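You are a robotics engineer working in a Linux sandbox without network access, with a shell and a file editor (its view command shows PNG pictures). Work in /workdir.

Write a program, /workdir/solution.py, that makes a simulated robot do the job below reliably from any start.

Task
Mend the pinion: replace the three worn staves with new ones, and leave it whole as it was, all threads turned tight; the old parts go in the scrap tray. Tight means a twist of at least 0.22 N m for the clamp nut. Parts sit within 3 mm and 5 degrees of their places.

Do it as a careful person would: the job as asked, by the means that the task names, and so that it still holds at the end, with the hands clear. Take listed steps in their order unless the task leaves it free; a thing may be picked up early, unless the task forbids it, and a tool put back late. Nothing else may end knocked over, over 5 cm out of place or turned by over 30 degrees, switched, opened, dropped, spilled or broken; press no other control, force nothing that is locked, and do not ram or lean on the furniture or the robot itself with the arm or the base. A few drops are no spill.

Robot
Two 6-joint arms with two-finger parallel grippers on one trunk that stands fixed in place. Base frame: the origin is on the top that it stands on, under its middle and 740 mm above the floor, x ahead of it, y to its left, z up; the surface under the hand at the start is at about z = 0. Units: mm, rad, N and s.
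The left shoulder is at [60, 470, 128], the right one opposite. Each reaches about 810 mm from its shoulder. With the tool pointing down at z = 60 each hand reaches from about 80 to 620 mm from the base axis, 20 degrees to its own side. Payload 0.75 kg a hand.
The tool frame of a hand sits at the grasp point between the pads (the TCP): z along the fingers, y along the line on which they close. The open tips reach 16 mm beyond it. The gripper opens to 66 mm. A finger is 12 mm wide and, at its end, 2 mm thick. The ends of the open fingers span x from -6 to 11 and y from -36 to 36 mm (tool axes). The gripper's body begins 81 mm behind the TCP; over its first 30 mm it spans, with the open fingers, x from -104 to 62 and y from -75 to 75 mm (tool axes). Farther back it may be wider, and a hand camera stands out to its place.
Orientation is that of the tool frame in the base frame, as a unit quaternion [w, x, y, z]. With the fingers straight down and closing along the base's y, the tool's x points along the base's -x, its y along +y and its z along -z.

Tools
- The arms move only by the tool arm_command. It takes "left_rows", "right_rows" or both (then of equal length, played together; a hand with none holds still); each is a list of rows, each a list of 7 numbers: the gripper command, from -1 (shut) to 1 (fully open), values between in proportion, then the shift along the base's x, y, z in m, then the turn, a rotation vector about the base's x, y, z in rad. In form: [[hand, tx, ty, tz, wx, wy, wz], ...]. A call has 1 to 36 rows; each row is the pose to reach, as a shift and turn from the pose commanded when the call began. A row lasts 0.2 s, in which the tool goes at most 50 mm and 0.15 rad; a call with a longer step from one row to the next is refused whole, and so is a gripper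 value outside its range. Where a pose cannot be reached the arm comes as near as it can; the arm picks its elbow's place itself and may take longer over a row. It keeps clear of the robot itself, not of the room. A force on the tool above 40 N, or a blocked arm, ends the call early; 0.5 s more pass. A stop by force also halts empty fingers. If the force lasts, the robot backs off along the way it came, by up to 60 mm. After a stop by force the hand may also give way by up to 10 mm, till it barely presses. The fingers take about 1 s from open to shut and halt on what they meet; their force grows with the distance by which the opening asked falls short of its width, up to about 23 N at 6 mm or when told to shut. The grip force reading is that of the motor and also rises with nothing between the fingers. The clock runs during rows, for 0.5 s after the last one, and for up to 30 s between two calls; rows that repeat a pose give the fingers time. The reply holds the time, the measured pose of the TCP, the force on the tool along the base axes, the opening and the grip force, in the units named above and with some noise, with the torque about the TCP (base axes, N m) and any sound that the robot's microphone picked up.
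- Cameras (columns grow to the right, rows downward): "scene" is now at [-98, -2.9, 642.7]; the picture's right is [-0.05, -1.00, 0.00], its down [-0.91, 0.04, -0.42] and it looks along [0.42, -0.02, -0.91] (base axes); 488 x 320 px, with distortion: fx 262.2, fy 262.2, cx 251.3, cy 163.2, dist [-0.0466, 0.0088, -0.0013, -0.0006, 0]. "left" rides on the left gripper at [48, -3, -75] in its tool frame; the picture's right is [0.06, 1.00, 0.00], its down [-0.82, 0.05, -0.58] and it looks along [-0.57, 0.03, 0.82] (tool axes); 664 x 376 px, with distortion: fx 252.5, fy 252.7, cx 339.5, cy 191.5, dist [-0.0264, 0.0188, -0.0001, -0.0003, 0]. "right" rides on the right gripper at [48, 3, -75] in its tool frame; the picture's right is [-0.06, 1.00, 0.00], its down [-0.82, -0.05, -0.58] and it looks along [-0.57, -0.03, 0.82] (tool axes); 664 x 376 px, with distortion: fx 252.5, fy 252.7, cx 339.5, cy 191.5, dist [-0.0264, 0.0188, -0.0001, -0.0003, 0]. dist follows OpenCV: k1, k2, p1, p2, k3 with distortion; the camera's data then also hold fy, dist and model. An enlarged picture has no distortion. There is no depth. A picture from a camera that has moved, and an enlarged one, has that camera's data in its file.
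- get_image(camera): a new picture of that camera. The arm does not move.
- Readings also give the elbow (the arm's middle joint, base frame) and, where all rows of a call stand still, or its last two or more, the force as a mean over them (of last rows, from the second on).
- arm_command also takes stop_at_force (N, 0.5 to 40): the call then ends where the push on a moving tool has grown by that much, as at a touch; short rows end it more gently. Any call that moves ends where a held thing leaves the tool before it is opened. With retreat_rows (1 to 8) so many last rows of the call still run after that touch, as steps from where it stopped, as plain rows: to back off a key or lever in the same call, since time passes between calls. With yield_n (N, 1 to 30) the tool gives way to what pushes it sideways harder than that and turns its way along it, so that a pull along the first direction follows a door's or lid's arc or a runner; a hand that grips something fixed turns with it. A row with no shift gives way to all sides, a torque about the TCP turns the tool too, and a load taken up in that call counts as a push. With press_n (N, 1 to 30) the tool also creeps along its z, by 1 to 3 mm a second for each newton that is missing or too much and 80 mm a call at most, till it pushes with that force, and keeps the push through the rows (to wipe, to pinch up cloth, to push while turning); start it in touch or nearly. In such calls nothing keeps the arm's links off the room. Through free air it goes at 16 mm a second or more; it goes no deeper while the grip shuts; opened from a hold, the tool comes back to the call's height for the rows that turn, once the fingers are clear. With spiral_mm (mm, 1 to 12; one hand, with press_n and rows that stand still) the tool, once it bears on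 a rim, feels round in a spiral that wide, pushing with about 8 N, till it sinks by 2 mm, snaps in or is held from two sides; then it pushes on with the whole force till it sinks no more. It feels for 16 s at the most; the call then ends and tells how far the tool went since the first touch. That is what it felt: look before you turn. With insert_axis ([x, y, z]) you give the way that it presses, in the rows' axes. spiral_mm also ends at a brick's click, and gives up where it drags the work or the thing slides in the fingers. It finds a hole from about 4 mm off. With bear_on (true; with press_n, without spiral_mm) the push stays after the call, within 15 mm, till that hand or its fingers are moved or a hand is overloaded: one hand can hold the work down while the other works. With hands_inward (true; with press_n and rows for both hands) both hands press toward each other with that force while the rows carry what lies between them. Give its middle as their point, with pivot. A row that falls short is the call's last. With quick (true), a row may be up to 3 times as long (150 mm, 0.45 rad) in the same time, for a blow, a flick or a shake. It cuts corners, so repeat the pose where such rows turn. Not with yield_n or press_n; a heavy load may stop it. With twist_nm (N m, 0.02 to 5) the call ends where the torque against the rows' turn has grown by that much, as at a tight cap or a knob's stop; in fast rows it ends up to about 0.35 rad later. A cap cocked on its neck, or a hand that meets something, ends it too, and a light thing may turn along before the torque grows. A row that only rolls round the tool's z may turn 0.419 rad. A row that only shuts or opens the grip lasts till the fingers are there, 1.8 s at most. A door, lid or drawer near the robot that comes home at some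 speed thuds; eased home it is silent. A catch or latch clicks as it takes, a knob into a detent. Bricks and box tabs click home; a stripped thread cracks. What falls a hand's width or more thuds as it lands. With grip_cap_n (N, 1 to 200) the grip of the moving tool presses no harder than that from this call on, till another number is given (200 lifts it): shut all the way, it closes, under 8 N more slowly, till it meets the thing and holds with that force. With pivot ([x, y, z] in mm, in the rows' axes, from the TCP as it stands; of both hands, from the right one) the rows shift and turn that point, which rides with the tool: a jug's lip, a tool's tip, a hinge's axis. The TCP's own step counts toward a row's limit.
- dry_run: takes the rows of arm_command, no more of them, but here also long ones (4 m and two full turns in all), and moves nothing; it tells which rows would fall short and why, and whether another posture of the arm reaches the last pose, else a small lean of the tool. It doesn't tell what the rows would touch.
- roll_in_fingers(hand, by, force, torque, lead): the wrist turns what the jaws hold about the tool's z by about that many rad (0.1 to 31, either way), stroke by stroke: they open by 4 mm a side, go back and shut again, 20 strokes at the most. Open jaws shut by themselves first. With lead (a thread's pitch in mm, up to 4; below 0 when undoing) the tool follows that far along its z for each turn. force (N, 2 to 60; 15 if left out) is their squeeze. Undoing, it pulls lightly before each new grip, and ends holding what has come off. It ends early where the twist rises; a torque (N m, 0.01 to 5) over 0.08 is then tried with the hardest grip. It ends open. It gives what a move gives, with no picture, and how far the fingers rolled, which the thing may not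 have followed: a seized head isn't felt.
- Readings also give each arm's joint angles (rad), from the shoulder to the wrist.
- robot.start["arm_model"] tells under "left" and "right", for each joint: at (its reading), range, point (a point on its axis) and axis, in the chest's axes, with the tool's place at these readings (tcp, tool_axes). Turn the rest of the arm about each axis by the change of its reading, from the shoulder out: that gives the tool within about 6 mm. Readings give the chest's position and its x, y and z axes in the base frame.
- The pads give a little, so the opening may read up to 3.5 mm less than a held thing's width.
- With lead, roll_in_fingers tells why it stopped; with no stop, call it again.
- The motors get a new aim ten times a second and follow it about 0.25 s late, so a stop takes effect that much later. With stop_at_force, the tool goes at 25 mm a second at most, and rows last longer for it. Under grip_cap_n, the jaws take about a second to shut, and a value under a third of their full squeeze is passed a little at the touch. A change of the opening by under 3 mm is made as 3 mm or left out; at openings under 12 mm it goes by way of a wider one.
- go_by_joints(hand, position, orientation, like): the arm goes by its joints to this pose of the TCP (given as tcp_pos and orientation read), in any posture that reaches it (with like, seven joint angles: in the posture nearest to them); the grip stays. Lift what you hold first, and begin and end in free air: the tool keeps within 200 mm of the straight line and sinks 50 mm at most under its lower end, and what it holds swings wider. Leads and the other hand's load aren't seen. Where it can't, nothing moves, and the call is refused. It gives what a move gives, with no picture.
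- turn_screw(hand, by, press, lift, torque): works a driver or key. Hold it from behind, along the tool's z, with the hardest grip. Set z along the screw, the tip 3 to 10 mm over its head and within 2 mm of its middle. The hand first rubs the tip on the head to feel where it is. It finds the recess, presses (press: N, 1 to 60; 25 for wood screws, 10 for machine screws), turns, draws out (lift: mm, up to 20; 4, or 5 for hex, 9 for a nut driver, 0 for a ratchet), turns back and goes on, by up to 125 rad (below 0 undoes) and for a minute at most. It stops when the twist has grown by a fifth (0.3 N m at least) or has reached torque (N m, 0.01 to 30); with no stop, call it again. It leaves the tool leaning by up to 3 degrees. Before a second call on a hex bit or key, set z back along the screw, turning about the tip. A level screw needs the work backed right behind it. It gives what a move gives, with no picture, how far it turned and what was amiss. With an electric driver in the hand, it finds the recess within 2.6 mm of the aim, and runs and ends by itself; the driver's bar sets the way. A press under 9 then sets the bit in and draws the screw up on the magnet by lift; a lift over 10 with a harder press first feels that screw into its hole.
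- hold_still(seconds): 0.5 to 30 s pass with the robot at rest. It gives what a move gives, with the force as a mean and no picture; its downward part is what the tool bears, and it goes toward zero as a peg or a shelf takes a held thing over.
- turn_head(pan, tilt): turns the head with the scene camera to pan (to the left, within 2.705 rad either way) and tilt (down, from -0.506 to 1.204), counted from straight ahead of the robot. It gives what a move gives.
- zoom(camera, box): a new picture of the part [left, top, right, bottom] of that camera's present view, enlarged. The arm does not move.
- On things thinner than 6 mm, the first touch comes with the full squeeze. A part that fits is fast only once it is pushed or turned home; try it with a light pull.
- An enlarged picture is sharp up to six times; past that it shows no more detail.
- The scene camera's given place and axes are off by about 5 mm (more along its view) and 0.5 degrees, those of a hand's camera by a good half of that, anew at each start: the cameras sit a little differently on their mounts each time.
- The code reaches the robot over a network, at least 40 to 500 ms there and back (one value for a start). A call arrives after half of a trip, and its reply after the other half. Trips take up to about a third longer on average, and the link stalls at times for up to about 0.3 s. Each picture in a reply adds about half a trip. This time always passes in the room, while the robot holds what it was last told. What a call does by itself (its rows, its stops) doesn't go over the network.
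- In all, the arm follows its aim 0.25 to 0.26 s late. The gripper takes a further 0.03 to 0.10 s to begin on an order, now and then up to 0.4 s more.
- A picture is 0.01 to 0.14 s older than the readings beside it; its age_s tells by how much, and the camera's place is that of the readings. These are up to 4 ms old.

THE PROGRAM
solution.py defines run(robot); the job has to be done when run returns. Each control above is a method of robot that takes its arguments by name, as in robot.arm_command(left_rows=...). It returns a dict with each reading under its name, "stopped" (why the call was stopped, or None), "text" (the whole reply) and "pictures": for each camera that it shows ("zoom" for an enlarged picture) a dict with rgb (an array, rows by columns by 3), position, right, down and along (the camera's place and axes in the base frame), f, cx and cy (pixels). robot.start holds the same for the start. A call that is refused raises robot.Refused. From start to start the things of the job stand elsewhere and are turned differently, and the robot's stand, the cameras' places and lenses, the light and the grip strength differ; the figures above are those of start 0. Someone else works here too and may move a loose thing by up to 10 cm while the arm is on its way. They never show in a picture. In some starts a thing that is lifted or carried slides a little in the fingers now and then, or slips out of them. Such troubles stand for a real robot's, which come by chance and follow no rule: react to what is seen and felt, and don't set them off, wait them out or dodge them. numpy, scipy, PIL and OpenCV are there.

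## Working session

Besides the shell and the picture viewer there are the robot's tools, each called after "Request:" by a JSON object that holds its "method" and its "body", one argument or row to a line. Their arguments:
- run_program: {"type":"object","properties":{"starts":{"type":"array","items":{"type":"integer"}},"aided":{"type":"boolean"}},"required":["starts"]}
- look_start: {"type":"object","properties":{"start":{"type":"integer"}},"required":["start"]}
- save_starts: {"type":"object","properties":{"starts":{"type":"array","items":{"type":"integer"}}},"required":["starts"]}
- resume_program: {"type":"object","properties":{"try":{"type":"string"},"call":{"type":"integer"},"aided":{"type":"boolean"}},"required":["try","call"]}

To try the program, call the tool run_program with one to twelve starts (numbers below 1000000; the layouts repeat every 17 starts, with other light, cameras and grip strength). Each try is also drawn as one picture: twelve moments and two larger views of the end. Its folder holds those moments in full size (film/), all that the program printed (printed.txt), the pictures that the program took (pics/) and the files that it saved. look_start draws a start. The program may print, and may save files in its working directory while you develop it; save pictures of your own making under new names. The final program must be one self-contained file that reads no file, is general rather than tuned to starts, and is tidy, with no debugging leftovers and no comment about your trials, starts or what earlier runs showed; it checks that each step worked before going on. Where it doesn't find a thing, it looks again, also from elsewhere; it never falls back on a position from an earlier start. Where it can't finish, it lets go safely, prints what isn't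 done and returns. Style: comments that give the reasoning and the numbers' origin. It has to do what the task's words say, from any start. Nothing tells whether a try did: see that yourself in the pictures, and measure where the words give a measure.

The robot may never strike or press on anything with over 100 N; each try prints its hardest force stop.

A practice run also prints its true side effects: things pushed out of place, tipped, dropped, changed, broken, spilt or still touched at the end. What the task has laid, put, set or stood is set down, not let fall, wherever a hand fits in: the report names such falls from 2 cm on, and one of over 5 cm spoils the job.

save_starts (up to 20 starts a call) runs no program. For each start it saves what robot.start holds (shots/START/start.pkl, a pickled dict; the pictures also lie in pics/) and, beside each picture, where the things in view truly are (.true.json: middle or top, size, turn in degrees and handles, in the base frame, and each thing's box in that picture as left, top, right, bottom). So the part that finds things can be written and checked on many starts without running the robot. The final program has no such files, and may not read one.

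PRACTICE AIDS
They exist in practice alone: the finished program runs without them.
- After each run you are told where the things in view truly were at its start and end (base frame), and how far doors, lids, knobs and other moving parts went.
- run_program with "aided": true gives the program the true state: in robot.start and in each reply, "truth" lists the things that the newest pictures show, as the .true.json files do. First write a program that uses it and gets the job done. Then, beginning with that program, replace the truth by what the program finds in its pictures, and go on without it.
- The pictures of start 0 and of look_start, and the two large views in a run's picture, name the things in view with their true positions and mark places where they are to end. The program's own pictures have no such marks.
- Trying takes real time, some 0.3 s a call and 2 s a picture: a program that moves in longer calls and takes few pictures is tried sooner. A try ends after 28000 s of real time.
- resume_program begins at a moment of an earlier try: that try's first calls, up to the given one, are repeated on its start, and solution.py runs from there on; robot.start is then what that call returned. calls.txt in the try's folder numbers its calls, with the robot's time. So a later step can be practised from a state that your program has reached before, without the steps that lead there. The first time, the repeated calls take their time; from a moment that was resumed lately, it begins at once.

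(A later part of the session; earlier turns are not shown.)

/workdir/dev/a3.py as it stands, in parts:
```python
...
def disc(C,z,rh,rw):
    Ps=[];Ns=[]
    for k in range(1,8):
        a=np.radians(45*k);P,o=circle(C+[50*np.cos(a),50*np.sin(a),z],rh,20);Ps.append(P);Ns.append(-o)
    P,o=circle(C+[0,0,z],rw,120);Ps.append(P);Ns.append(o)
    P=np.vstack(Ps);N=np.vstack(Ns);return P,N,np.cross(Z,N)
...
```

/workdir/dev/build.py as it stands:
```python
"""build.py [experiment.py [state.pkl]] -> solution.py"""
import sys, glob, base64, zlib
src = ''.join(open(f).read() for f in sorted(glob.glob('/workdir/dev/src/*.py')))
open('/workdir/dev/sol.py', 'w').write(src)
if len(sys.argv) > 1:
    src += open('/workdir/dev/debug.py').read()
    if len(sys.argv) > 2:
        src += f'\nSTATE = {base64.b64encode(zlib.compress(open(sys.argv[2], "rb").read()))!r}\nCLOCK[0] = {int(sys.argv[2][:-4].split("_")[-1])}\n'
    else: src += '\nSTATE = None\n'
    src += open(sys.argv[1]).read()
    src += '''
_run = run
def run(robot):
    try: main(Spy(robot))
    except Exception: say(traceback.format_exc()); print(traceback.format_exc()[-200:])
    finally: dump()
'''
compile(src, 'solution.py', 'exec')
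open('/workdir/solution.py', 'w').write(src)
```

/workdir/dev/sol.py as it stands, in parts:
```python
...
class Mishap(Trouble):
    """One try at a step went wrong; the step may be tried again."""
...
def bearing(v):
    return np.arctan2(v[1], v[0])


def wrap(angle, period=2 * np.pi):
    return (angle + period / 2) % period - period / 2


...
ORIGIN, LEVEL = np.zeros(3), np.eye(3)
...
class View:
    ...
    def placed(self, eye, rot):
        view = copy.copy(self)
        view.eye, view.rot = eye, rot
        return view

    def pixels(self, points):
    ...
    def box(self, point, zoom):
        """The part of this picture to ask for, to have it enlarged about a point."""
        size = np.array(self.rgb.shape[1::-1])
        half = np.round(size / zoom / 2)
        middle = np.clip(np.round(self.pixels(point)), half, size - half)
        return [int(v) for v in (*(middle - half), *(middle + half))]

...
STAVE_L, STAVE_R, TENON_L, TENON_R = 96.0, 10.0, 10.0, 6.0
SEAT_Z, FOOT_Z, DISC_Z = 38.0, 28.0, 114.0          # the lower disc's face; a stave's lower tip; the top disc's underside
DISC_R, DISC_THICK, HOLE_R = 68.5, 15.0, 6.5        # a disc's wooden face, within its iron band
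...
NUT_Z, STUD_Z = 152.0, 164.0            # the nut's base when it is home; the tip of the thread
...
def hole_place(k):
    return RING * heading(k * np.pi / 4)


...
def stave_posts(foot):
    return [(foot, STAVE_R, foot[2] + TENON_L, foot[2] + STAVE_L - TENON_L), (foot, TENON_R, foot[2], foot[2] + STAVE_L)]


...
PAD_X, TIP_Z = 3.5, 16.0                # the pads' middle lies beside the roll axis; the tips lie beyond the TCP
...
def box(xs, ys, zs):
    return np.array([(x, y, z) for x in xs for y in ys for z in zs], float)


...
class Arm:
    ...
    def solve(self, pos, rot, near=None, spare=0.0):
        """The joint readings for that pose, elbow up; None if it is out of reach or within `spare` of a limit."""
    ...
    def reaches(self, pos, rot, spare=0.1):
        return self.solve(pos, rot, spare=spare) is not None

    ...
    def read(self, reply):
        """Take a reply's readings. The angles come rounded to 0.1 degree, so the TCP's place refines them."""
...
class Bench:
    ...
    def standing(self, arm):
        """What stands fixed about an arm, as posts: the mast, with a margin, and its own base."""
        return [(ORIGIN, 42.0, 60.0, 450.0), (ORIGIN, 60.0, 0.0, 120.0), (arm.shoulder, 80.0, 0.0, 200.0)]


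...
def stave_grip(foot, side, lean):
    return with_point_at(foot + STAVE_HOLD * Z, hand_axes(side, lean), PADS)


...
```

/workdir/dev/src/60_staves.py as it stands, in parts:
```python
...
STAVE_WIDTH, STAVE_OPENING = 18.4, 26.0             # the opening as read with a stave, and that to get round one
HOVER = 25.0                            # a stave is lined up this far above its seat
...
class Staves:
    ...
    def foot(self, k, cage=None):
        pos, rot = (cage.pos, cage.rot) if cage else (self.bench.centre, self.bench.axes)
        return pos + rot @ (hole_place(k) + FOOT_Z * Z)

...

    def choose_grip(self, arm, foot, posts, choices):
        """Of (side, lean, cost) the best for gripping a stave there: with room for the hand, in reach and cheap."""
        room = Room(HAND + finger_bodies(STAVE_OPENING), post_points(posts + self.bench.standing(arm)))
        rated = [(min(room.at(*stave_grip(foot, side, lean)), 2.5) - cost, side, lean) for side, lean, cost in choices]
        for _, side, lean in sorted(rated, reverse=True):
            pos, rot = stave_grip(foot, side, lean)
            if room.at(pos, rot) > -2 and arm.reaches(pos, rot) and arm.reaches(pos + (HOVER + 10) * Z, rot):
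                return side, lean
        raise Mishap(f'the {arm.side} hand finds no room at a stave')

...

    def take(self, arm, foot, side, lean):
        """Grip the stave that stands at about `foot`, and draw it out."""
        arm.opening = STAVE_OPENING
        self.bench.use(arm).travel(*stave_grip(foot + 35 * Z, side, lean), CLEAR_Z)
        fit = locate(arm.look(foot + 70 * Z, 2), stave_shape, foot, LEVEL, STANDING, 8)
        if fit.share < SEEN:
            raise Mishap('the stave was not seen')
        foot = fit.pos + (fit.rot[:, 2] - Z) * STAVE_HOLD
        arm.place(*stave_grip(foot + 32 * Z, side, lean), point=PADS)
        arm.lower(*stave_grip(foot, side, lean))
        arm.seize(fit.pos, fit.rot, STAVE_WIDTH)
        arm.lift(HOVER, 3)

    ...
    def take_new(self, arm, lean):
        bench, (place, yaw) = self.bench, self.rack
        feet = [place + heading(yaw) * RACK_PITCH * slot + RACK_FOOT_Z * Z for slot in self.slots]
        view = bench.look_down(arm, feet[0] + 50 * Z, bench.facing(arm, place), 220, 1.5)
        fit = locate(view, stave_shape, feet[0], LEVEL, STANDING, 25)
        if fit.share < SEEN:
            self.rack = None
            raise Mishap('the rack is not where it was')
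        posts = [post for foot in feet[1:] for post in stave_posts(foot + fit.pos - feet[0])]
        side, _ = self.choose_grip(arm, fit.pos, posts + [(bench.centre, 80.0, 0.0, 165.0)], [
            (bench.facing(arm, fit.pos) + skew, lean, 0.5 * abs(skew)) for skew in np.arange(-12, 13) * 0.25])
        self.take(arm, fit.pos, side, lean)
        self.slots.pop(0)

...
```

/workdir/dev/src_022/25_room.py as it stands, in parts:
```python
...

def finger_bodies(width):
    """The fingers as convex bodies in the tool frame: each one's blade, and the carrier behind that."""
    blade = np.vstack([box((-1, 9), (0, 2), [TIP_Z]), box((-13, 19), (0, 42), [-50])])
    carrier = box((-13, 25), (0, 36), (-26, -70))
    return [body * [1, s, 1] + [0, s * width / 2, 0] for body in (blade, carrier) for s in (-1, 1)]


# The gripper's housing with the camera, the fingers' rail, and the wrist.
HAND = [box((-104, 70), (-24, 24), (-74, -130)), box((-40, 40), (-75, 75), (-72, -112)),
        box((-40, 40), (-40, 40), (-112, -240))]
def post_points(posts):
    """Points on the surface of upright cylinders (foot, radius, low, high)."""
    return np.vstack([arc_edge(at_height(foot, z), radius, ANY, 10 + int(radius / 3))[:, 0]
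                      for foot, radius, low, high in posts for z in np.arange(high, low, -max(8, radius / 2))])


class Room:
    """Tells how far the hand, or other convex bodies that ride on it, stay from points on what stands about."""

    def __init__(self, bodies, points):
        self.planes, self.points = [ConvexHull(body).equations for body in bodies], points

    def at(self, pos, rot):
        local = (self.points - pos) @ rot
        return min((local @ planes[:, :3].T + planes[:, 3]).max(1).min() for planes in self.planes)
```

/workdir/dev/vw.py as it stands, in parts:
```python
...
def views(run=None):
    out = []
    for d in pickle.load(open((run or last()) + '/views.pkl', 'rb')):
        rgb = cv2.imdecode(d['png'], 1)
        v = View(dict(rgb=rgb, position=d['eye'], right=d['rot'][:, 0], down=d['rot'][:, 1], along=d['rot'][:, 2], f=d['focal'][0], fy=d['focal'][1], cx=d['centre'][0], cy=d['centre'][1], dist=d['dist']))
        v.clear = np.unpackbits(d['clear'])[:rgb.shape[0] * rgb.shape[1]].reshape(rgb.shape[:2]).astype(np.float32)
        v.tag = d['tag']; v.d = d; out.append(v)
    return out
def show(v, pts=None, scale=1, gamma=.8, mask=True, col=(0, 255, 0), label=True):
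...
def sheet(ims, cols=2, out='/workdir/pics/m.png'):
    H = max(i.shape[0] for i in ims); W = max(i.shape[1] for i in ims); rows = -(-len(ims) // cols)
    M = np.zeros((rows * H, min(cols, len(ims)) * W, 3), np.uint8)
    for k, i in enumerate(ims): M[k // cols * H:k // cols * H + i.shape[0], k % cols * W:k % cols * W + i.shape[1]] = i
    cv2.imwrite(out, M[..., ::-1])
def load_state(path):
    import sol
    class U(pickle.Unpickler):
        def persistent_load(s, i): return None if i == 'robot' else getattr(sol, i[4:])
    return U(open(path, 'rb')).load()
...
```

View /workdir/pics/m.png

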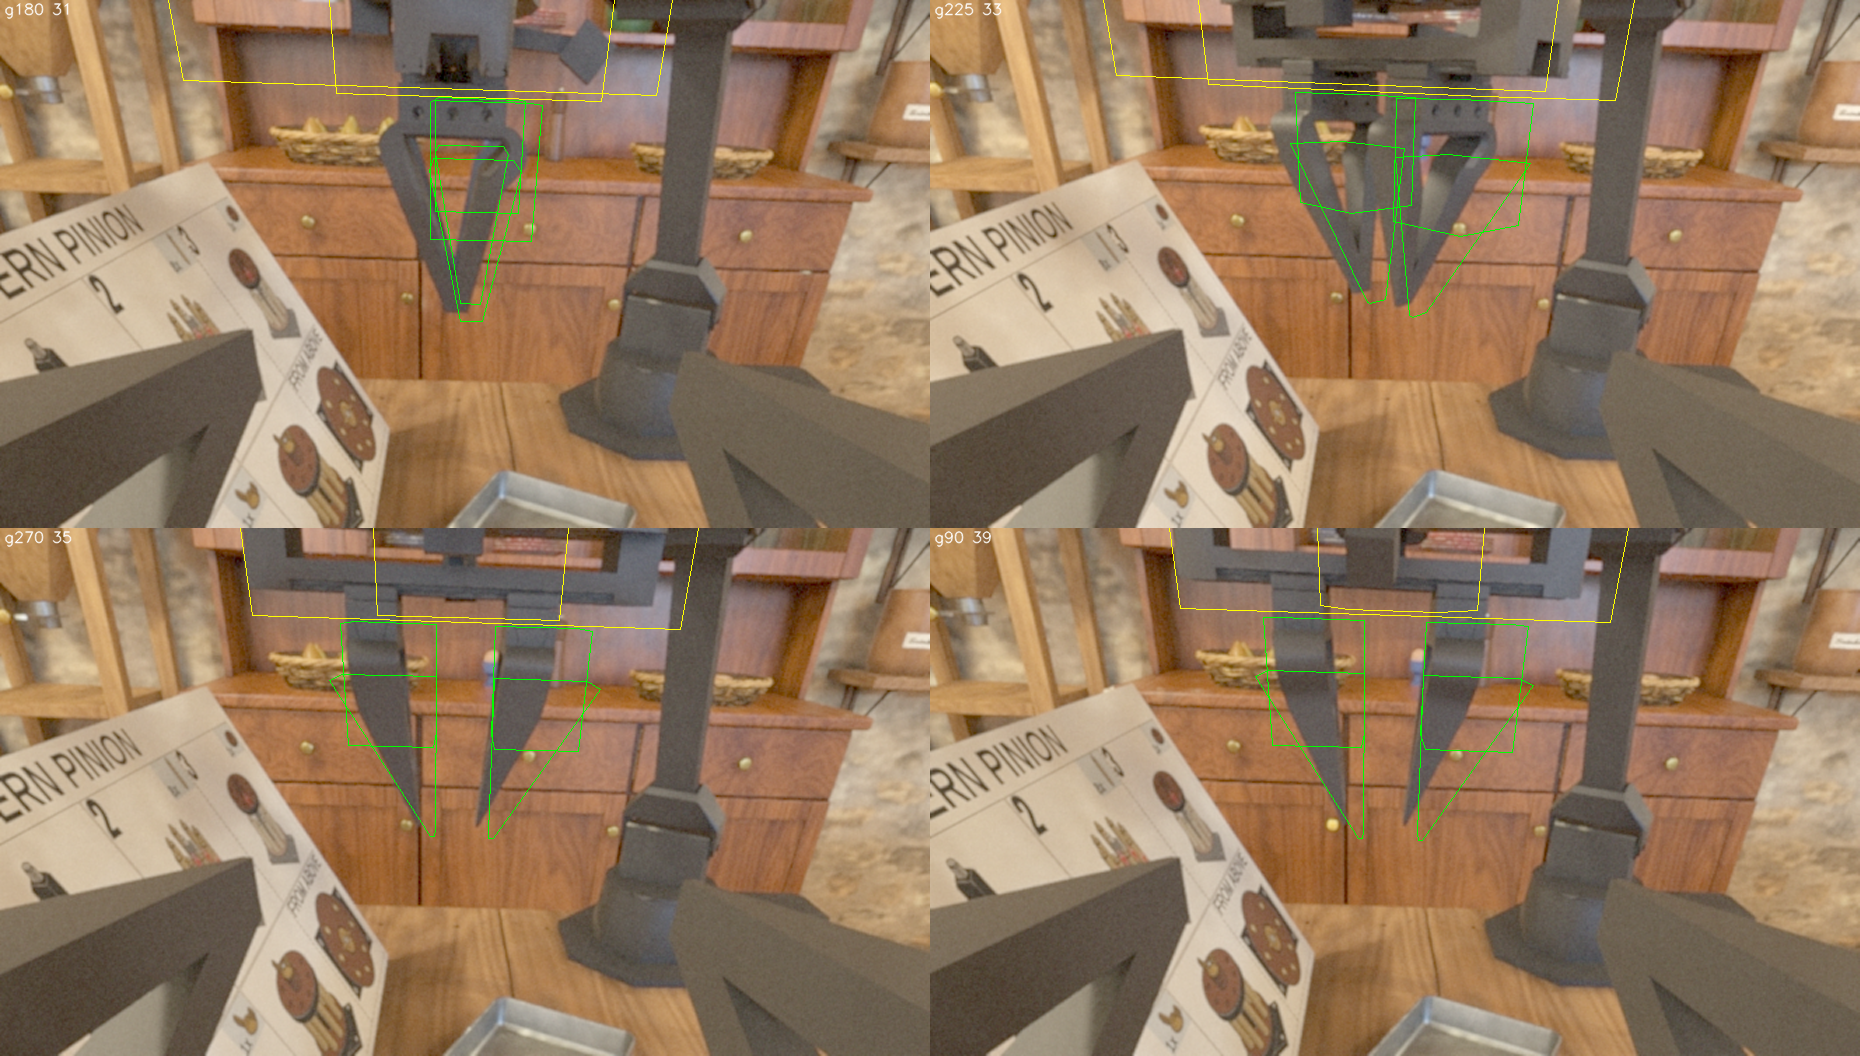

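```bash
cd /workdir; cat > dev/t7.py <<'E'
from vw import *
def fb(width):
    body=np.vstack([box((-1.5, 9), (0, 2), [TIP_Z]), box((-16, 23), (0, 21), [-24]), box((-27, 33), (0, 26), [-54]), box((-22, 28), (0, 26), [-76])])
    return [body * [1, s, 1] + [0, s * width / 2, 0] for s in (-1, 1)]
ims=[]
for v in views('/workdir/runs/028_start0'):
    if v.tag in ('g180','g225','g270','g135'):
        v=v.placed(v.eye+v.rot@[6.3,4.0,0],v.rot)
        im=show(v,None,2.8,.5,mask=False)
        for body,col in [(b,(0,255,0)) for b in fb(v.d['width'])]:
            h=cv2.convexHull(((v.pixels(body)+.5)*2.8).astype(np.int32)); cv2.polylines(im,[h],True,col,1)
        ims.append(im[50:700,600:1250])
for run,c in (('027_start16',270),('028_start0',11)):
  for v in views('/workdir/runs/'+run):
    if v.d['call']==c and (v.tag=='see_held' or c==11):
        if c==11: continue
        im=show(v,None,.98,.5,mask=True)
        for body,col in [(b,(0,255,0)) for b in fb(18.4)]:
            h=cv2.convexHull(((v.pixels(body)+.5)*.98).astype(np.int32)); cv2.polylines(im,[h],True,col,1)
        ims.append(im)
for v in views('/workdir/runs/026_start3'):
    if v.d['call']==171:
        im=show(v,None,.98,.5,mask=True)
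        for body,col in [(b,(0,255,0)) for b in fb(18.4)]:
            h=cv2.convexHull(((v.pixels(body)+.5)*.98).astype(np.int32)); cv2.polylines(im,[h],True,col,1)
        ims.append(im)
sheet(ims,3)
E
python3 dev/t7.py
```

```text
(no output)
```

View /workdir/pics/m.png

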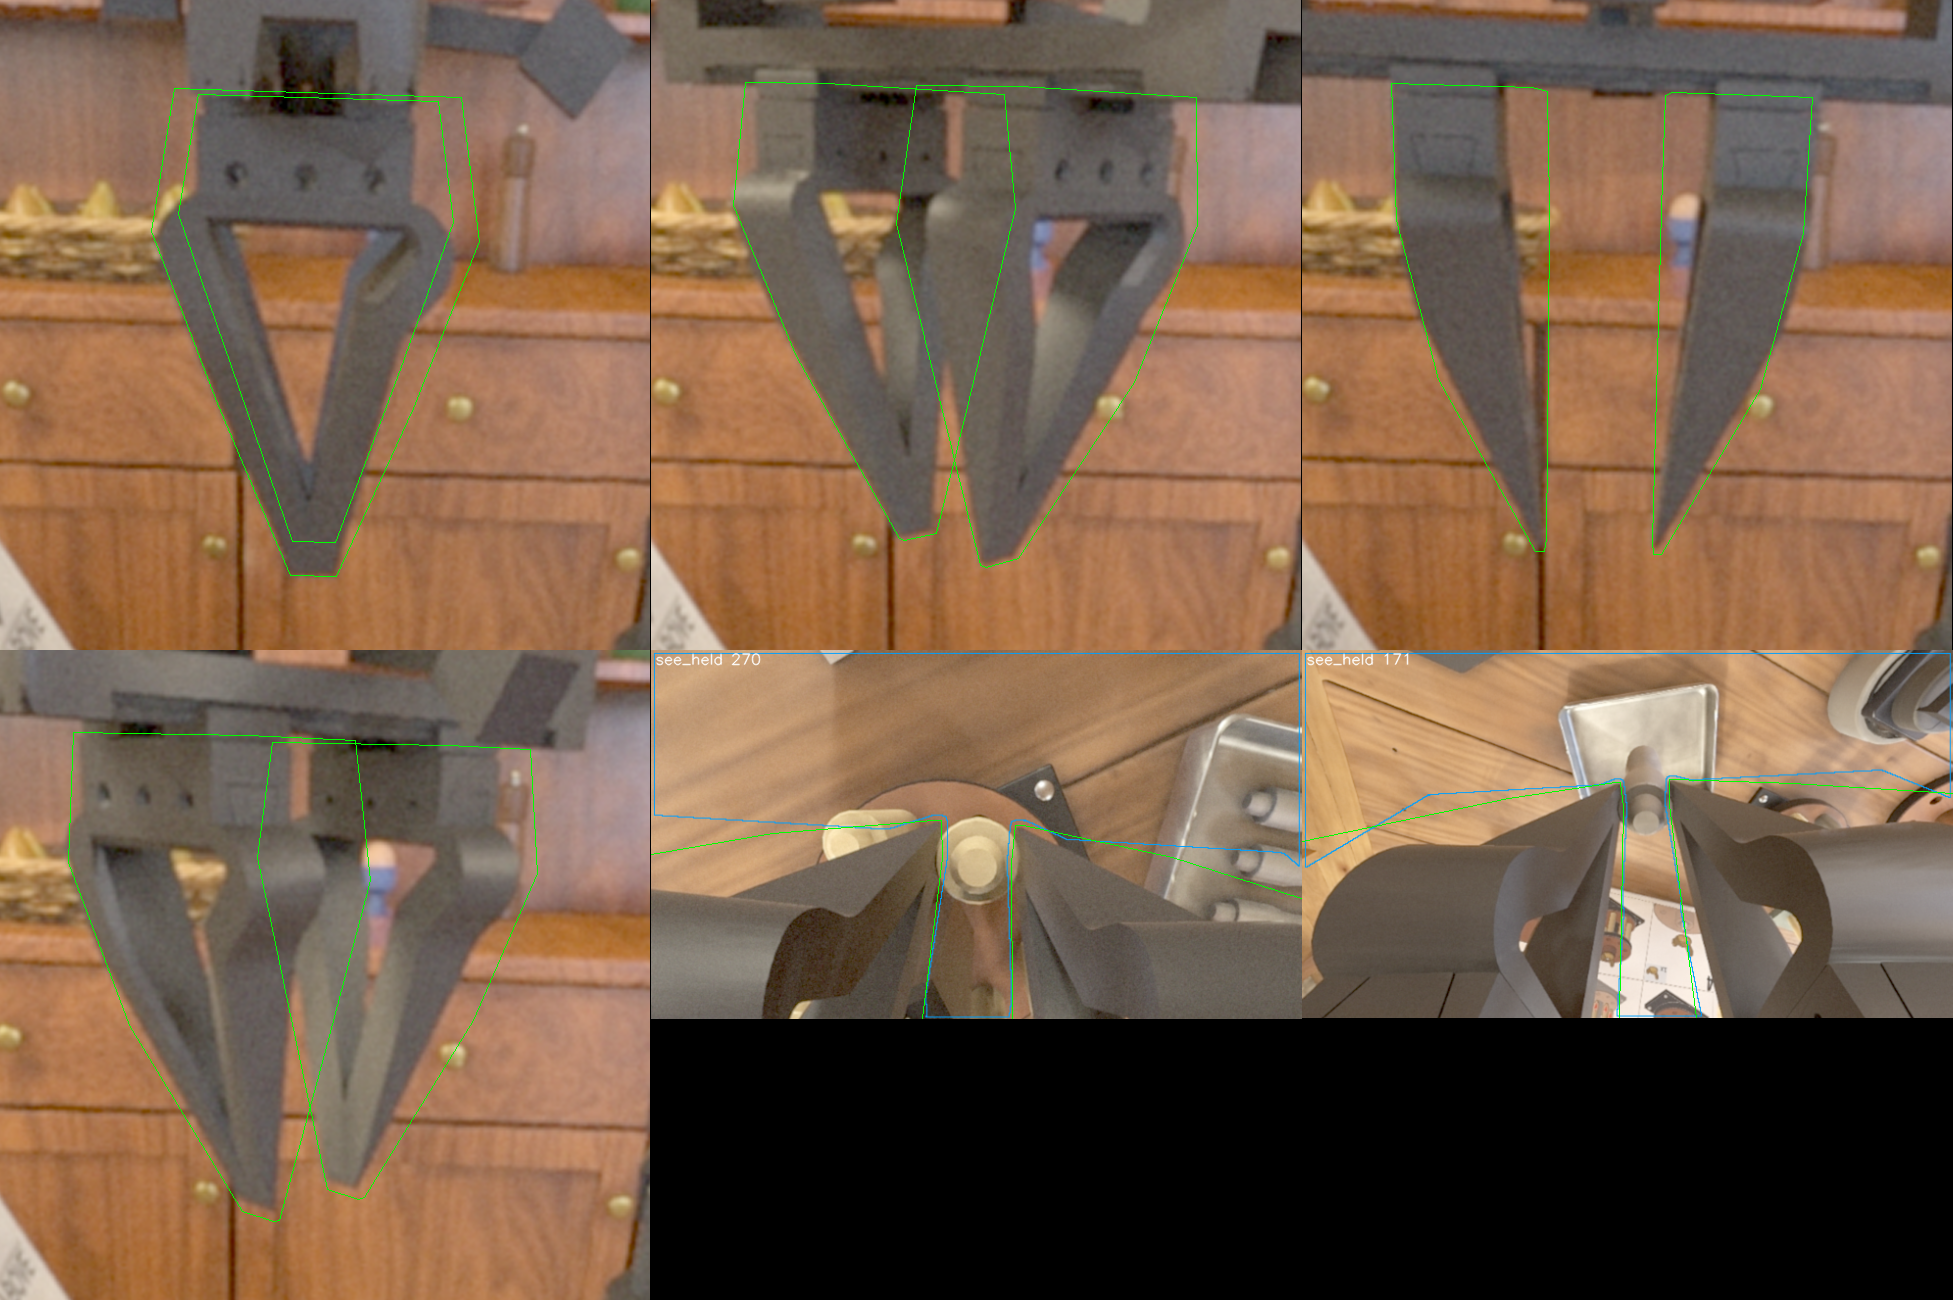

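```bash
cd /workdir; python3 - <<'E'
p='dev/src/25_room.py'; s=open(p).read()
a=s.index('def finger_bodies'); b=s.index("# The gripper's housing")
s=s[:a]+'''def finger_bodies(width):
    """The fingers as convex bodies in the tool frame, as measured with the other hand's camera."""
    finger = np.vstack([box((-1.5, 9), (0, 2), [TIP_Z]), box((-16, 20), (0, 21), [-24]),
                        box((-27, 29), (6, 26), [-54]), box((-20, 22), (8, 26), [-78])])
    return [finger * [1, s, 1] + [0, s * width / 2, 0] for s in (-1, 1)]


'''+s[b:]
open(p,'w').write(s)
E
python3 dev/build.py; cat > dev/t8.py <<'E'
from vw import *
b,c,s=load_state(glob.glob('/workdir/runs/027_start16/state_renew7_*')[0])
for a in b.arms: a.zeros=np.zeros(6); a.shift=np.zeros(3)
arbor=np.vstack([box((-11,0,11),(-11,0,11),np.arange(143,90,-8)),box((-8.5,0,8.5),(-8.5,0,8.5),[150]),post_points([(ORIGIN,5,150,164)])])
for cen in ((195,40),(145,40),(245,40),(245,-10),(295,-10),(295,40),(295,-60)):
    cen=np.array([*cen,0.])
    for ai,k in ((1,2),(1,4),(1,7),(0,2),(0,4),(0,7)):
        arm=b.arms[ai]; foot=cen+hole_place(k)+FOOT_Z*Z
        pts=np.vstack([arbor+cen,post_points([(f+cen,r,max(lo,80),hi) for j in range(8) if j!=k for f,r,lo,hi in stave_posts(hole_place(j)+FOOT_Z*Z)]+b.standing(arm))])
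        room=Room(HAND+finger_bodies(24),pts); out=[]
        for flip in (0,1):
            best=None
            for skew in np.arange(-6,7)*.1:
                for lean in np.arange(-6,7)*.1:
                    side=k*np.pi/4+skew+flip*np.pi; pos,rot=stave_grip(foot,side,lean)
                    r=room.at(pos,rot)
                    if r<0: continue
                    q=arm.solve(pos+33*Z,rot,spare=.1); q0=arm.solve(pos,rot,spare=.1)
                    if q is None or q0 is None: continue
                    sc=min(r,4)-abs(skew)-2.5*abs(lean)-6*max(0,.8-q[2])
                    if best is None or sc>best[0]: best=(sc,skew,lean,r,q[2])
            out.append('   none   '.ljust(42) if best is None else 'sc %4.1f skew %4.1f lean %4.1f room %3.1f elb %.2f'%best)
        print(cen[:2],arm.side[0],k,' | '.join(out))
E
cd dev; time python3 t8.py
```

```text
[195.  40.] r 2 sc  1.7 skew  0.4 lean -0.1 room 4.4 elb 0.52 | sc  2.7 skew -0.4 lean  0.2 room 3.7 elb 0.77
[195.  40.] r 4 sc  3.7 skew -0.3 lean  0.0 room 4.2 elb 0.97 | sc  3.8 skew -0.2 lean  0.0 room 4.0 elb 0.96
[195.  40.] r 7 sc  3.7 skew -0.3 lean  0.0 room 4.3 elb 1.04 | sc  3.8 skew  0.0 lean -0.1 room 4.4 elb 1.13
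[195.  40.] l 2 sc  3.7 skew -0.3 lean  0.0 room 4.2 elb 1.60 | sc  3.8 skew -0.2 lean  0.0 room 4.0 elb 1.63
[195.  40.] l 4 sc  3.7 skew -0.3 lean  0.0 room 4.2 elb 1.44 | sc  3.8 skew -0.2 lean  0.0 room 4.0 elb 1.46
[195.  40.] l 7 sc  3.7 skew  0.3 lean  0.0 room 4.3 elb 1.14 | sc  3.8 skew  0.0 lean -0.1 room 4.4 elb 0.96
[145.  40.] r 2 sc  2.9 skew -0.4 lean -0.1 room 4.4 elb 0.72 | sc  2.8 skew  0.4 lean  0.2 room 3.7 elb 0.82
[145.  40.] r 4 sc  2.7 skew  0.4 lean -0.1 room 3.4 elb 0.92 | sc  2.8 skew -0.4 lean  0.2 room 3.7 elb 1.10
[145.  40.] r 7 sc  3.7 skew -0.3 lean  0.0 room 4.3 elb 1.14 | sc  3.8 skew  0.0 lean -0.1 room 4.4 elb 1.24
[145.  40.] l 2 sc  3.7 skew -0.3 lean  0.0 room 4.2 elb 1.66 | sc  3.8 skew -0.2 lean  0.0 room 4.0 elb 1.69
[145.  40.] l 4 sc  2.7 skew  0.4 lean -0.1 room 3.4 elb 1.52 | sc  2.8 skew -0.4 lean  0.2 room 3.7 elb 1.40
[145.  40.] l 7 sc  3.7 skew -0.3 lean  0.0 room 4.3 elb 1.24 | sc  3.8 skew  0.0 lean -0.1 room 4.4 elb 1.08
[245.  40.] r 2 sc  0.9 skew  0.0 lean -0.2 room 2.1 elb 0.68 | sc  1.7 skew -0.4 lean  0.2 room 3.7 elb 0.61
[245.  40.] r 4 sc  3.7 skew -0.3 lean  0.0 room 4.2 elb 0.87 | sc  3.8 skew -0.2 lean  0.0 room 4.0 elb 0.87
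[245.  40.] r 7 sc  3.7 skew -0.3 lean  0.0 room 4.3 elb 0.89 | sc  3.8 skew  0.0 lean -0.1 room 4.4 elb 0.98
[245.  40.] l 2 sc  3.7 skew -0.3 lean  0.0 room 4.2 elb 1.52 | sc  3.8 skew -0.2 lean  0.0 room 4.0 elb 1.54
[245.  40.] l 4 sc  3.7 skew -0.3 lean  0.0 room 4.2 elb 1.38 | sc  3.8 skew -0.2 lean  0.0 room 4.0 elb 1.40
[245.  40.] l 7 sc  3.7 skew  0.3 lean  0.0 room 4.3 elb 1.00 | sc  3.7 skew -0.3 lean  0.0 room 5.6 elb 0.95
[245. -10.] r 2 sc  3.4 skew  0.3 lean  0.0 room 4.2 elb 0.75 | sc  3.4 skew -0.4 lean  0.1 room 5.8 elb 0.89
[245. -10.] r 4 sc  3.7 skew -0.3 lean  0.0 room 4.2 elb 1.23 | sc  3.8 skew -0.2 lean  0.0 room 4.0 elb 1.23
[245. -10.] r 7 sc  3.7 skew -0.3 lean  0.0 room 4.3 elb 1.22 | sc  3.8 skew  0.0 lean -0.1 room 4.4 elb 1.28
[245. -10.] l 2 sc  3.7 skew -0.3 lean  0.0 room 4.2 elb 1.28 | sc  3.8 skew -0.2 lean  0.0 room 4.0 elb 1.31
[245. -10.] l 4 sc  3.7 skew -0.3 lean  0.0 room 4.2 elb 1.09 | sc  3.8 skew -0.2 lean  0.0 room 4.0 elb 1.11
[245. -10.] l 7 sc  2.8 skew  0.4 lean -0.1 room 4.4 elb 0.71 | sc  2.8 skew  0.4 lean  0.2 room 3.7 elb 0.82
[295. -10.] r 2 sc  2.7 skew  0.4 lean -0.1 room 4.4 elb 0.69 | sc  2.8 skew -0.4 lean  0.2 room 3.7 elb 0.92
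[295. -10.] r 4 sc  3.7 skew -0.3 lean  0.0 room 4.2 elb 1.12 | sc  3.8 skew -0.2 lean  0.0 room 4.0 elb 1.12
[295. -10.] r 7 sc  3.7 skew -0.3 lean  0.0 room 4.3 elb 1.05 | sc  3.8 skew  0.0 lean -0.1 room 4.4 elb 1.10
[295. -10.] l 2 sc  3.7 skew -0.3 lean  0.0 room 4.2 elb 1.14 | sc  3.8 skew -0.2 lean  0.0 room 4.0 elb 1.18
[295. -10.] l 4 sc  3.7 skew -0.3 lean  0.0 room 4.2 elb 0.97 | sc  3.8 skew -0.2 lean  0.0 room 4.0 elb 1.00
[295. -10.] l 7 sc  1.4 skew  0.0 lean -0.2 room 2.0 elb 0.78 | sc  2.3 skew -0.4 lean  0.2 room 3.7 elb 0.71
[295.  40.] r 2 sc  0.2 skew  0.0 lean -0.3 room 1.6 elb 0.70 | sc  0.2 skew  0.0 lean  0.4 room 1.2 elb 0.84
[295.  40.] r 4 sc  3.6 skew  0.0 lean  0.1 room 3.9 elb 0.78 | sc  3.7 skew  0.0 lean -0.1 room 3.9 elb 0.81
[295.  40.] r 7 sc  3.4 skew  0.0 lean  0.2 room 4.6 elb 0.79 | sc  3.5 skew -0.2 lean -0.1 room 5.5 elb 0.80
[295.  40.] l 2 sc  3.7 skew -0.3 lean  0.0 room 4.2 elb 1.40 | sc  3.8 skew -0.2 lean  0.0 room 4.0 elb 1.42
[295.  40.] l 4 sc  3.7 skew -0.3 lean  0.0 room 4.2 elb 1.28 | sc  3.8 skew -0.2 lean  0.0 room 4.0 elb 1.30
[295.  40.] l 7 sc  3.7 skew  0.3 lean  0.0 room 4.3 elb 0.80 | sc  3.4 skew -0.4 lean  0.1 room 5.9 elb 0.93
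[295. -60.] r 2 sc  3.7 skew  0.3 lean  0.0 room 4.2 elb 0.99 | sc  3.8 skew -0.2 lean  0.0 room 4.0 elb 0.94
[295. -60.] r 4 sc  3.7 skew -0.3 lean  0.0 room 4.2 elb 1.39 | sc  3.8 skew -0.2 lean  0.0 room 4.0 elb 1.40
[295. -60.] r 7 sc  3.7 skew -0.3 lean  0.0 room 4.3 elb 1.32 | sc  3.8 skew  0.0 lean -0.1 room 4.4 elb 1.35
[295. -60.] l 2 sc  3.7 skew  0.0 lean  0.1 room 3.9 elb 0.95 | sc  3.8 skew -0.2 lean  0.0 room 4.0 elb 0.84
[295. -60.] l 4 sc  3.1 skew -0.1 lean  0.3 room 5.7 elb 0.79 | sc  3.2 skew -0.3 lean -0.2 room 6.1 elb 0.81
[295. -60.] l 7 sc -0.1 skew  0.0 lean -0.4 room 1.3 elb 0.74 | sc -0.3 skew  0.0 lean  0.5 room 1.0 elb 0.87
real	0m25.867s
user	0m23.022s
sys	0m3.043s
```

```bash
cd /workdir; for s in 4 5 6 7 8 9 10 12 13 14 15 16; do echo -n "start $s: "; grep "FIT see_held" runs/027_start$s/say.txt | sed 's/.*moved \[ *\([^]]*\)\] \[ *\([^]]*\)\] share \([0-9.]*\).*/\1 \2 \3/' | awk '{printf "(%.1f %.1f %.1f° %.2f) ", $1,$3,$5,$7}'; echo; done; echo; for s in 4 5 6 7 8 9 10 12 13 14 15 16; do echo -n "start $s: "; grep "creep" runs/027_start$s/say.txt | awk '{print $NF}' > /tmp/x; wc -l < /tmp/x | tr '\n' ' '; head -4 /tmp/x | tr '\n' ' '; echo -n " ... "; tail -7 /tmp/x | tr '\n' ' '; echo; done; grep -h "FIT scrap" runs/027_start*/say.txt | cut -c1-140 | awk 'NR%3==1'
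```

```text
start 4: (-5.4 8.9 -11.8° 0.73) (-0.1 0.4 0.3° 0.84) (-0.3 2.4 0.6° 0.92) (0.3 0.4 0.1° 0.91) (0.2 0.2 0.2° 0.93) (0.1 0.1 0.1° 0.88) (0.2 -0.6 -0.5° 0.61) (0.3 0.2 -1.3° 0.75) 
start 5: (-0.9 0.6 0.6° 0.91) (0.3 -0.1 -0.1° 0.88) (0.2 0.1 0.1° 0.92) (-0.2 -0.5 -0.1° 0.97) (-0.1 0.4 0.2° 0.96) (-0.4 0.8 -0.4° 0.92) (0.3 -0.7 0.0° 0.64) (-0.0 4.4 -1.0° 0.75) 
start 6: (-0.8 2.5 0.2° 0.80) (-1.7 1.9 0.6° 0.80) (-0.8 2.3 0.3° 0.77) (-0.4 -0.1 0.1° 0.96) (0.0 -0.3 -0.1° 0.97) (-0.3 0.6 0.2° 0.92) (0.6 -0.5 -0.4° 0.57) (0.5 0.1 -1.4° 0.69) 
start 7: (-1.5 2.0 2.8° 0.74) (0.3 0.2 0.2° 0.86) (-0.2 0.6 0.3° 0.92) (0.2 -0.3 -0.0° 0.93) (-0.2 0.4 0.1° 0.92) (-0.2 0.2 -0.1° 0.92) (0.6 -0.6 -0.7° 0.67) (0.1 0.5 -1.0° 0.70) 
start 8: (-4.0 5.7 -10.6° 0.73) (-1.0 1.4 0.6° 0.87) (-0.9 2.4 0.5° 0.91) (-0.2 -0.1 0.1° 0.93) (-1.1 0.4 0.0° 0.91) (-0.9 0.2 0.1° 0.89) (-0.6 0.1 -0.7° 0.57) (-1.1 -0.1 -1.3° 0.74) 
start 9: (-1.1 0.5 1.2° 0.86) (-0.0 0.5 0.4° 0.89) (-0.5 1.3 0.5° 0.93) (-0.2 -0.0 0.1° 0.95) (0.1 5.0 -0.2° 0.96) (-1.0 1.4 0.3° 0.89) (0.7 6.8 0.1° 0.69) (0.8 -0.3 -1.1° 0.74) 
start 10: (-1.2 2.8 0.7° 0.81) (-1.2 2.0 0.5° 0.88) (-1.2 2.2 0.5° 0.93) (-0.1 -0.4 0.1° 0.93) (-0.6 -0.4 -0.1° 0.95) (-0.4 0.6 0.2° 0.91) (0.5 -1.2 -1.2° 0.63) (-0.6 -0.5 -0.5° 0.62) (-0.6 -0.2 -1.3° 0.71) 
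start 12: (-2.5 3.9 -8.4° 0.81) (-0.3 0.8 0.4° 0.87) (-1.0 0.3 0.6° 0.93) (-0.4 -0.0 -0.0° 0.95) (0.1 2.5 0.2° 0.91) (-1.1 1.1 0.3° 0.87) (0.3 -0.1 -0.8° 0.61) (0.1 0.3 -1.5° 0.72) 
start 13: (5.9 -10.7 -11.5° 0.68) (-1.2 1.9 0.5° 0.95) (-0.4 0.6 0.1° 0.84) (-0.6 0.3 -0.3° 0.89) (-0.6 0.2 0.1° 0.93) (-1.0 0.9 0.2° 0.93) (-0.3 -0.4 -0.5° 0.59) (-0.4 0.3 -1.3° 0.74) 
start 14: (-4.4 7.3 -7.6° 0.69) (-0.8 1.8 0.7° 0.91) (-0.5 1.3 0.6° 0.84) (0.0 -0.2 -0.0° 0.97) (0.0 0.4 0.1° 0.96) (-0.6 -0.1 0.2° 0.92) (0.7 -0.8 -0.8° 0.60) (0.4 -0.2 -1.2° 0.71) 
start 15: (-3.0 2.4 1.6° 0.88) (-0.3 1.8 0.4° 0.80) (-0.8 1.5 0.4° 0.77) (-0.2 0.2 -0.2° 0.91) (-0.8 0.5 -0.0° 0.91) (-0.3 0.4 0.2° 0.88) (-0.2 12.6 -0.1° 0.72) (0.0 0.1 -0.9° 0.71) 
start 16: (-0.3 0.7 0.2° 0.89) (-1.1 1.1 0.4° 0.87) (-1.0 2.0 1.0° 0.86) (-0.5 0.2 -0.0° 0.92) (-0.3 0.8 0.3° 0.92) (-0.2 0.3 0.1° 0.89) (-0.8 1.7 -0.7° 0.87) (0.1 -0.2 -0.0° 0.85) (-0.1 0.2 0.1° 0.80) (0.2 -0.6 0.1° 0.85) 

start 4: 83 0.10 0.05 0.08 0.05  ... 0.24 0.28 0.24 0.37 0.36 0.39 0.57 
start 5: 92 0.08 0.11 0.05 0.05  ... 0.10 0.13 0.13 0.28 0.34 0.43 0.57 
start 6: 83 0.06 0.08 0.09 0.08  ... 0.07 0.07 0.17 0.08 0.14 0.44 0.53 
start 7: 81 0.05 0.11 0.07 0.09  ... 0.17 0.18 0.30 0.23 0.40 0.47 0.55 
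start 8: 79 0.09 0.06 0.10 0.06  ... 0.14 0.14 0.10 0.19 0.15 0.23 0.54 
start 9: 125 0.07 0.11 0.07 0.09  ... 0.09 0.11 0.08 0.12 0.12 0.39 0.52 
start 10: 80 0.07 0.06 0.10 0.11  ... 0.12 0.12 0.13 0.11 0.20 0.49 0.61 
start 12: 126 0.08 0.09 0.06 0.10  ... 0.16 0.09 0.17 0.10 0.09 0.24 0.56 
start 13: 80 0.10 0.11 0.08 0.07  ... 0.14 0.11 0.14 0.14 0.17 0.47 0.58 
start 14: 83 0.13 0.09 0.10 0.10  ... 0.15 0.14 0.13 0.12 0.17 0.43 0.62 
start 15: 81 0.09 0.12 0.06 0.08  ... 0.11 0.11 0.22 0.36 0.40 0.51 0.63 
start 16: 0  ... 
[164 441s] FIT scrap<attempt [ 194.91 -224.54    0.71] moved [0.91 0.46 0.71] [-0.14 -0.18  2.01] share 1.00 n 101
[202 494s] FIT scrap<attempt [ 274.37 -237.81   -1.02] moved [-0.63 -0.81 -1.02] [ 0.09 -0.09 -0.52] share 1.00 n 120
[164 459s] FIT scrap<attempt [ 269.16 -195.05   -1.94] moved [-8.84  2.95 -1.94] [-0.07  0.    1.01] share 1.00 n 99
[171 493s] FIT scrap<attempt [ 278.03 -208.11   -1.48] moved [ 0.03 -1.11 -1.48] [-0.11 -0.32 -0.47] share 0.99 n 119
[214 637s] FIT scrap<attempt [ 186.77 -155.78    0.62] moved [-1.23  6.22  0.62] [ 0.05 -0.04 -2.05] share 0.99 n 101
[160 424s] FIT scrap<attempt [ 228.99 -258.95   -1.01] moved [ 1.99  2.05 -1.01] [ 0.11 -0.14 -1.4 ] share 1.00 n 95
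[172 441s] FIT scrap<attempt [ 283.06 -180.28   -0.77] moved [-0.94 -3.28 -0.77] [-0.23 -0.1   0.52] share 0.92 n 108
[149 437s] FIT scrap<attempt [ 301.87 -201.58   -1.24] moved [-3.13 -0.58 -1.24] [ 0.08  0.01 -0.07] share 0.99 n 96
[167 484s] FIT scrap<attempt [ 211.99 -236.46    0.55] moved [-6.01  3.54  0.55] [ 0.12 -0.41  0.1 ] share 0.97 n 103
[188 484s] FIT scrap<attempt [ 258.01 -242.26    0.4 ] moved [1.01 0.74 0.4 ] [ 0.12 -0.3   0.78] share 1.00 n 105
[176 501s] FIT scrap<attempt [ 224.97 -257.59    0.19] moved [6.97 6.41 0.19] [ 0.04 -0.16 -3.12] share 0.96 n 101
[172 449s] FIT scrap<attempt [ 265.66 -286.71   -1.88] moved [ 2.66  1.29 -1.88] [ 0.11 -0.23  2.75] share 1.00 n 103
```

```bash
cd /workdir; cat > dev/ed.py <<'E'
def sub(f, a, b):
    p = f if f.startswith('dev/') else 'dev/src/' + f
    s = open('/workdir/' + p).read(); assert s.count(a) == 1, (f, s.count(a), a); open('/workdir/' + p, 'w').write(s.replace(a, b))
def cut(f, a, b, new):
    p = '/workdir/dev/src/' + f; s = open(p).read(); i = s.index(a); j = s.index(b, i) if b else len(s); open(p, 'w').write(s[:i] + new + s[j:])
E
python3 - <<'E'
import sys; sys.path.insert(0,'dev')
from ed import *
sub('25_room.py','''class Room:''','''def cage_points(filled):
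    """Points on the opened pinion about its foot: its staves, the square arbor with its taper, the stud, the disc."""
    staves = [post for k in filled for post in stave_posts(hole_place(k) + FOOT_Z * Z)]
    return np.vstack([post_points(staves + [(ORIGIN, 5.0, 150.0, STUD_Z), (ORIGIN, DISC_R + 1, 0.0, SEAT_Z)]),
                      box((-11, 0, 11), (-11, 0, 11), range(143, 40, -8)), box((-8.5, 0, 8.5), (-8.5, 0, 8.5), [150])])


class Room:''')
cut('60_staves.py','    def choose_grip','    def take(self','''    def choose_grip(self, arm, foot, points, choices):
        """Of (side, lean, cost) the best for gripping a stave there: with room for the hand, in reach and cheap."""
        points = np.vstack([points, post_points(self.bench.standing(arm))])
        room = Room(HAND + finger_bodies(STAVE_OPENING) + finger_bodies(2 * STAVE_R), points)
        best = (-np.inf, None)
        for side, lean, cost in sorted(choices, key=lambda choice: choice[2]):
            pos, rot = stave_grip(foot, side, lean)
            worth = min(room.at(pos, rot), 2.5) - cost if 2.5 - cost > best[0] else -np.inf
            if worth > max(best[0], -0.5 - cost) and arm.reaches(pos, rot):
                joints = arm.solve(pos + (HOVER + 10) * Z, rot, spare=0.1)
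                if joints is not None:      # with its elbow bent under 0.8 rad the arm sets the hand less surely
                    best = max(best, (worth - 6 * max(0.0, 0.8 - joints[2]), (side, lean)))
        if best[1] is None:
            raise Mishap(f'the {arm.side} hand finds no room at a stave')
        return best[1]

    def grip_in_cage(self, arm, k):
        """The fingers close along the ring, give or take 25 degrees, with the camera outside it."""
        centre, axes = self.bench.centre, self.bench.axes
        radial = bearing(self.foot(k) - centre)
        return self.choose_grip(arm, self.foot(k), centre + cage_points(self.filled - {k}) @ axes.T, [
            (radial + skew, lean, abs(skew) + 2.5 * abs(lean))
            for skew in np.arange(-4, 5) * 0.1 for lean in np.arange(-10, 7) * 0.05])

''')
sub('60_staves.py',"fit.pos, posts + [(bench.centre, 80.0, 0.0, 165.0)], [","fit.pos, post_points(posts + [(bench.centre, 80.0, 0.0, 165.0)]), [")
E
python3 dev/build.py; cat > dev/t8.py <<'E'
from vw import *
import time
b,c,s=load_state(glob.glob('/workdir/runs/027_start16/state_renew7_*')[0])
for a in b.arms: a.zeros=np.zeros(6); a.shift=np.zeros(3)
s.filled=set(range(8)); b.axes=np.eye(3)
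for cen in ((195,40),(145,40),(245,40),(245,-10),(295,-10),(295,40),(295,-60),(345,-60),(345,90),(145,-60)):
    b.centre=np.array([*cen,0.]); out=[]; t=time.time()
    for ai,k in ((1,2),(1,4),(1,7),(0,2),(0,4),(0,7)):
        arm=b.arms[ai]
        try:
            side,lean=s.grip_in_cage(arm,k); pos,rot=stave_grip(s.foot(k),side,lean)
            room=Room(HAND+finger_bodies(26)+finger_bodies(20),b.centre+cage_points(s.filled-{k})).at(pos,rot)
            out.append(f'{arm.side[0]}{k}: {wrap(side-k*np.pi/4):4.1f} {lean:5.2f} r{room:4.1f} e{arm.solve(pos+35*Z,rot)[2]:.2f}')
        except Mishap: out.append(f'{arm.side[0]}{k}: none'.ljust(26))
    print(cen,' | '.join(out), f'{time.time()-t:.1f}')
E
cd dev; python3 t8.py
```

```text
(195, 40) r2:  0.0 -0.20 r 1.2 e0.84 | r4:  0.0  0.00 r 2.4 e0.95 | r7:  0.0  0.05 r 2.6 e1.07 | l2:  0.0  0.00 r 2.4 e1.60 | l4:  0.0  0.00 r 2.4 e1.44 | l7:  0.0  0.05 r 2.6 e1.07 0.6
(145, 40) r2: -0.4 -0.10 r 4.4 e0.71 | r4: -0.3 -0.05 r 3.0 e1.03 | r7:  0.0  0.05 r 2.6 e1.18 | l2:  0.0  0.00 r 2.4 e1.66 | l4: -0.3 -0.05 r 3.0 e1.46 | l7:  0.0  0.05 r 2.6 e1.18 0.7
(245, 40) r2:  0.0 -0.25 r 0.9 e0.79 | r4:  0.0  0.00 r 2.4 e0.86 | r7:  0.0  0.05 r 2.6 e0.92 | l2:  0.0  0.00 r 2.4 e1.51 | l4:  0.0  0.00 r 2.4 e1.38 | l7:  0.0  0.05 r 2.6 e0.92 0.6
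(245, -10) r2:  0.0  0.00 r 2.4 e0.75 | r4:  0.0  0.00 r 2.4 e1.21 | r7:  0.0  0.05 r 2.6 e1.24 | l2:  0.0  0.00 r 2.4 e1.27 | l4:  0.0  0.00 r 2.4 e1.09 | l7:  0.4 -0.10 r 4.4 e0.70 0.6
(295, -10) r2:  0.0 -0.10 r 1.8 e0.75 | r4:  0.0  0.00 r 2.4 e1.10 | r7:  0.0  0.05 r 2.6 e1.07 | l2:  0.0  0.00 r 2.4 e1.13 | l4:  0.0  0.00 r 2.4 e0.97 | l7:  0.0 -0.20 r 1.1 e0.77 1.0
(295, 40) r2:  0.0 -0.35 r 0.5 e0.81 | r4:  0.0  0.15 r 3.3 e0.81 | r7: -0.2  0.15 r 4.7 e0.81 | l2:  0.0  0.00 r 2.4 e1.39 | l4:  0.0  0.00 r 2.4 e1.28 | l7:  0.2  0.00 r 2.7 e0.79 0.8
(295, -60) r2:  0.0  0.00 r 2.4 e0.99 | r4:  0.0  0.00 r 2.4 e1.38 | r7:  0.0  0.05 r 2.6 e1.33 | l2:  0.0  0.05 r 2.7 e0.86 | l4: -0.3  0.25 r 5.4 e0.82 | l7:  0.0 -0.45 r 0.2 e0.84 0.9
(345, -60) r2:  0.0  0.00 r 2.4 e0.76 | r4:  0.0  0.00 r 2.4 e1.25 | r7:  0.0  0.05 r 2.6 e1.14 | l2:  0.0  0.15 r 3.3 e0.80 | l4: -0.4  0.30 r 5.3 e0.79 | l7:  0.0 -0.45 r 0.2 e0.58 1.1
(345, 90) r2: none                   | r4: none                   | r7: none                   | l2:  0.0  0.00 r 2.4 e1.44 | l4:  0.0  0.00 r 2.4 e1.39 | l7:  0.2  0.00 r 2.7 e0.92 1.2
(145, -60) r2:  0.1  0.05 r 2.9 e1.25 | r4:  0.0  0.00 r 2.4 e1.57 | r7:  0.0  0.05 r 2.6 e1.67 | l2:  0.0  0.00 r 2.4 e1.15 | l4:  0.0  0.00 r 2.4 e0.83 | l7:  0.0 -0.20 r 1.1 e0.75 0.6
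```

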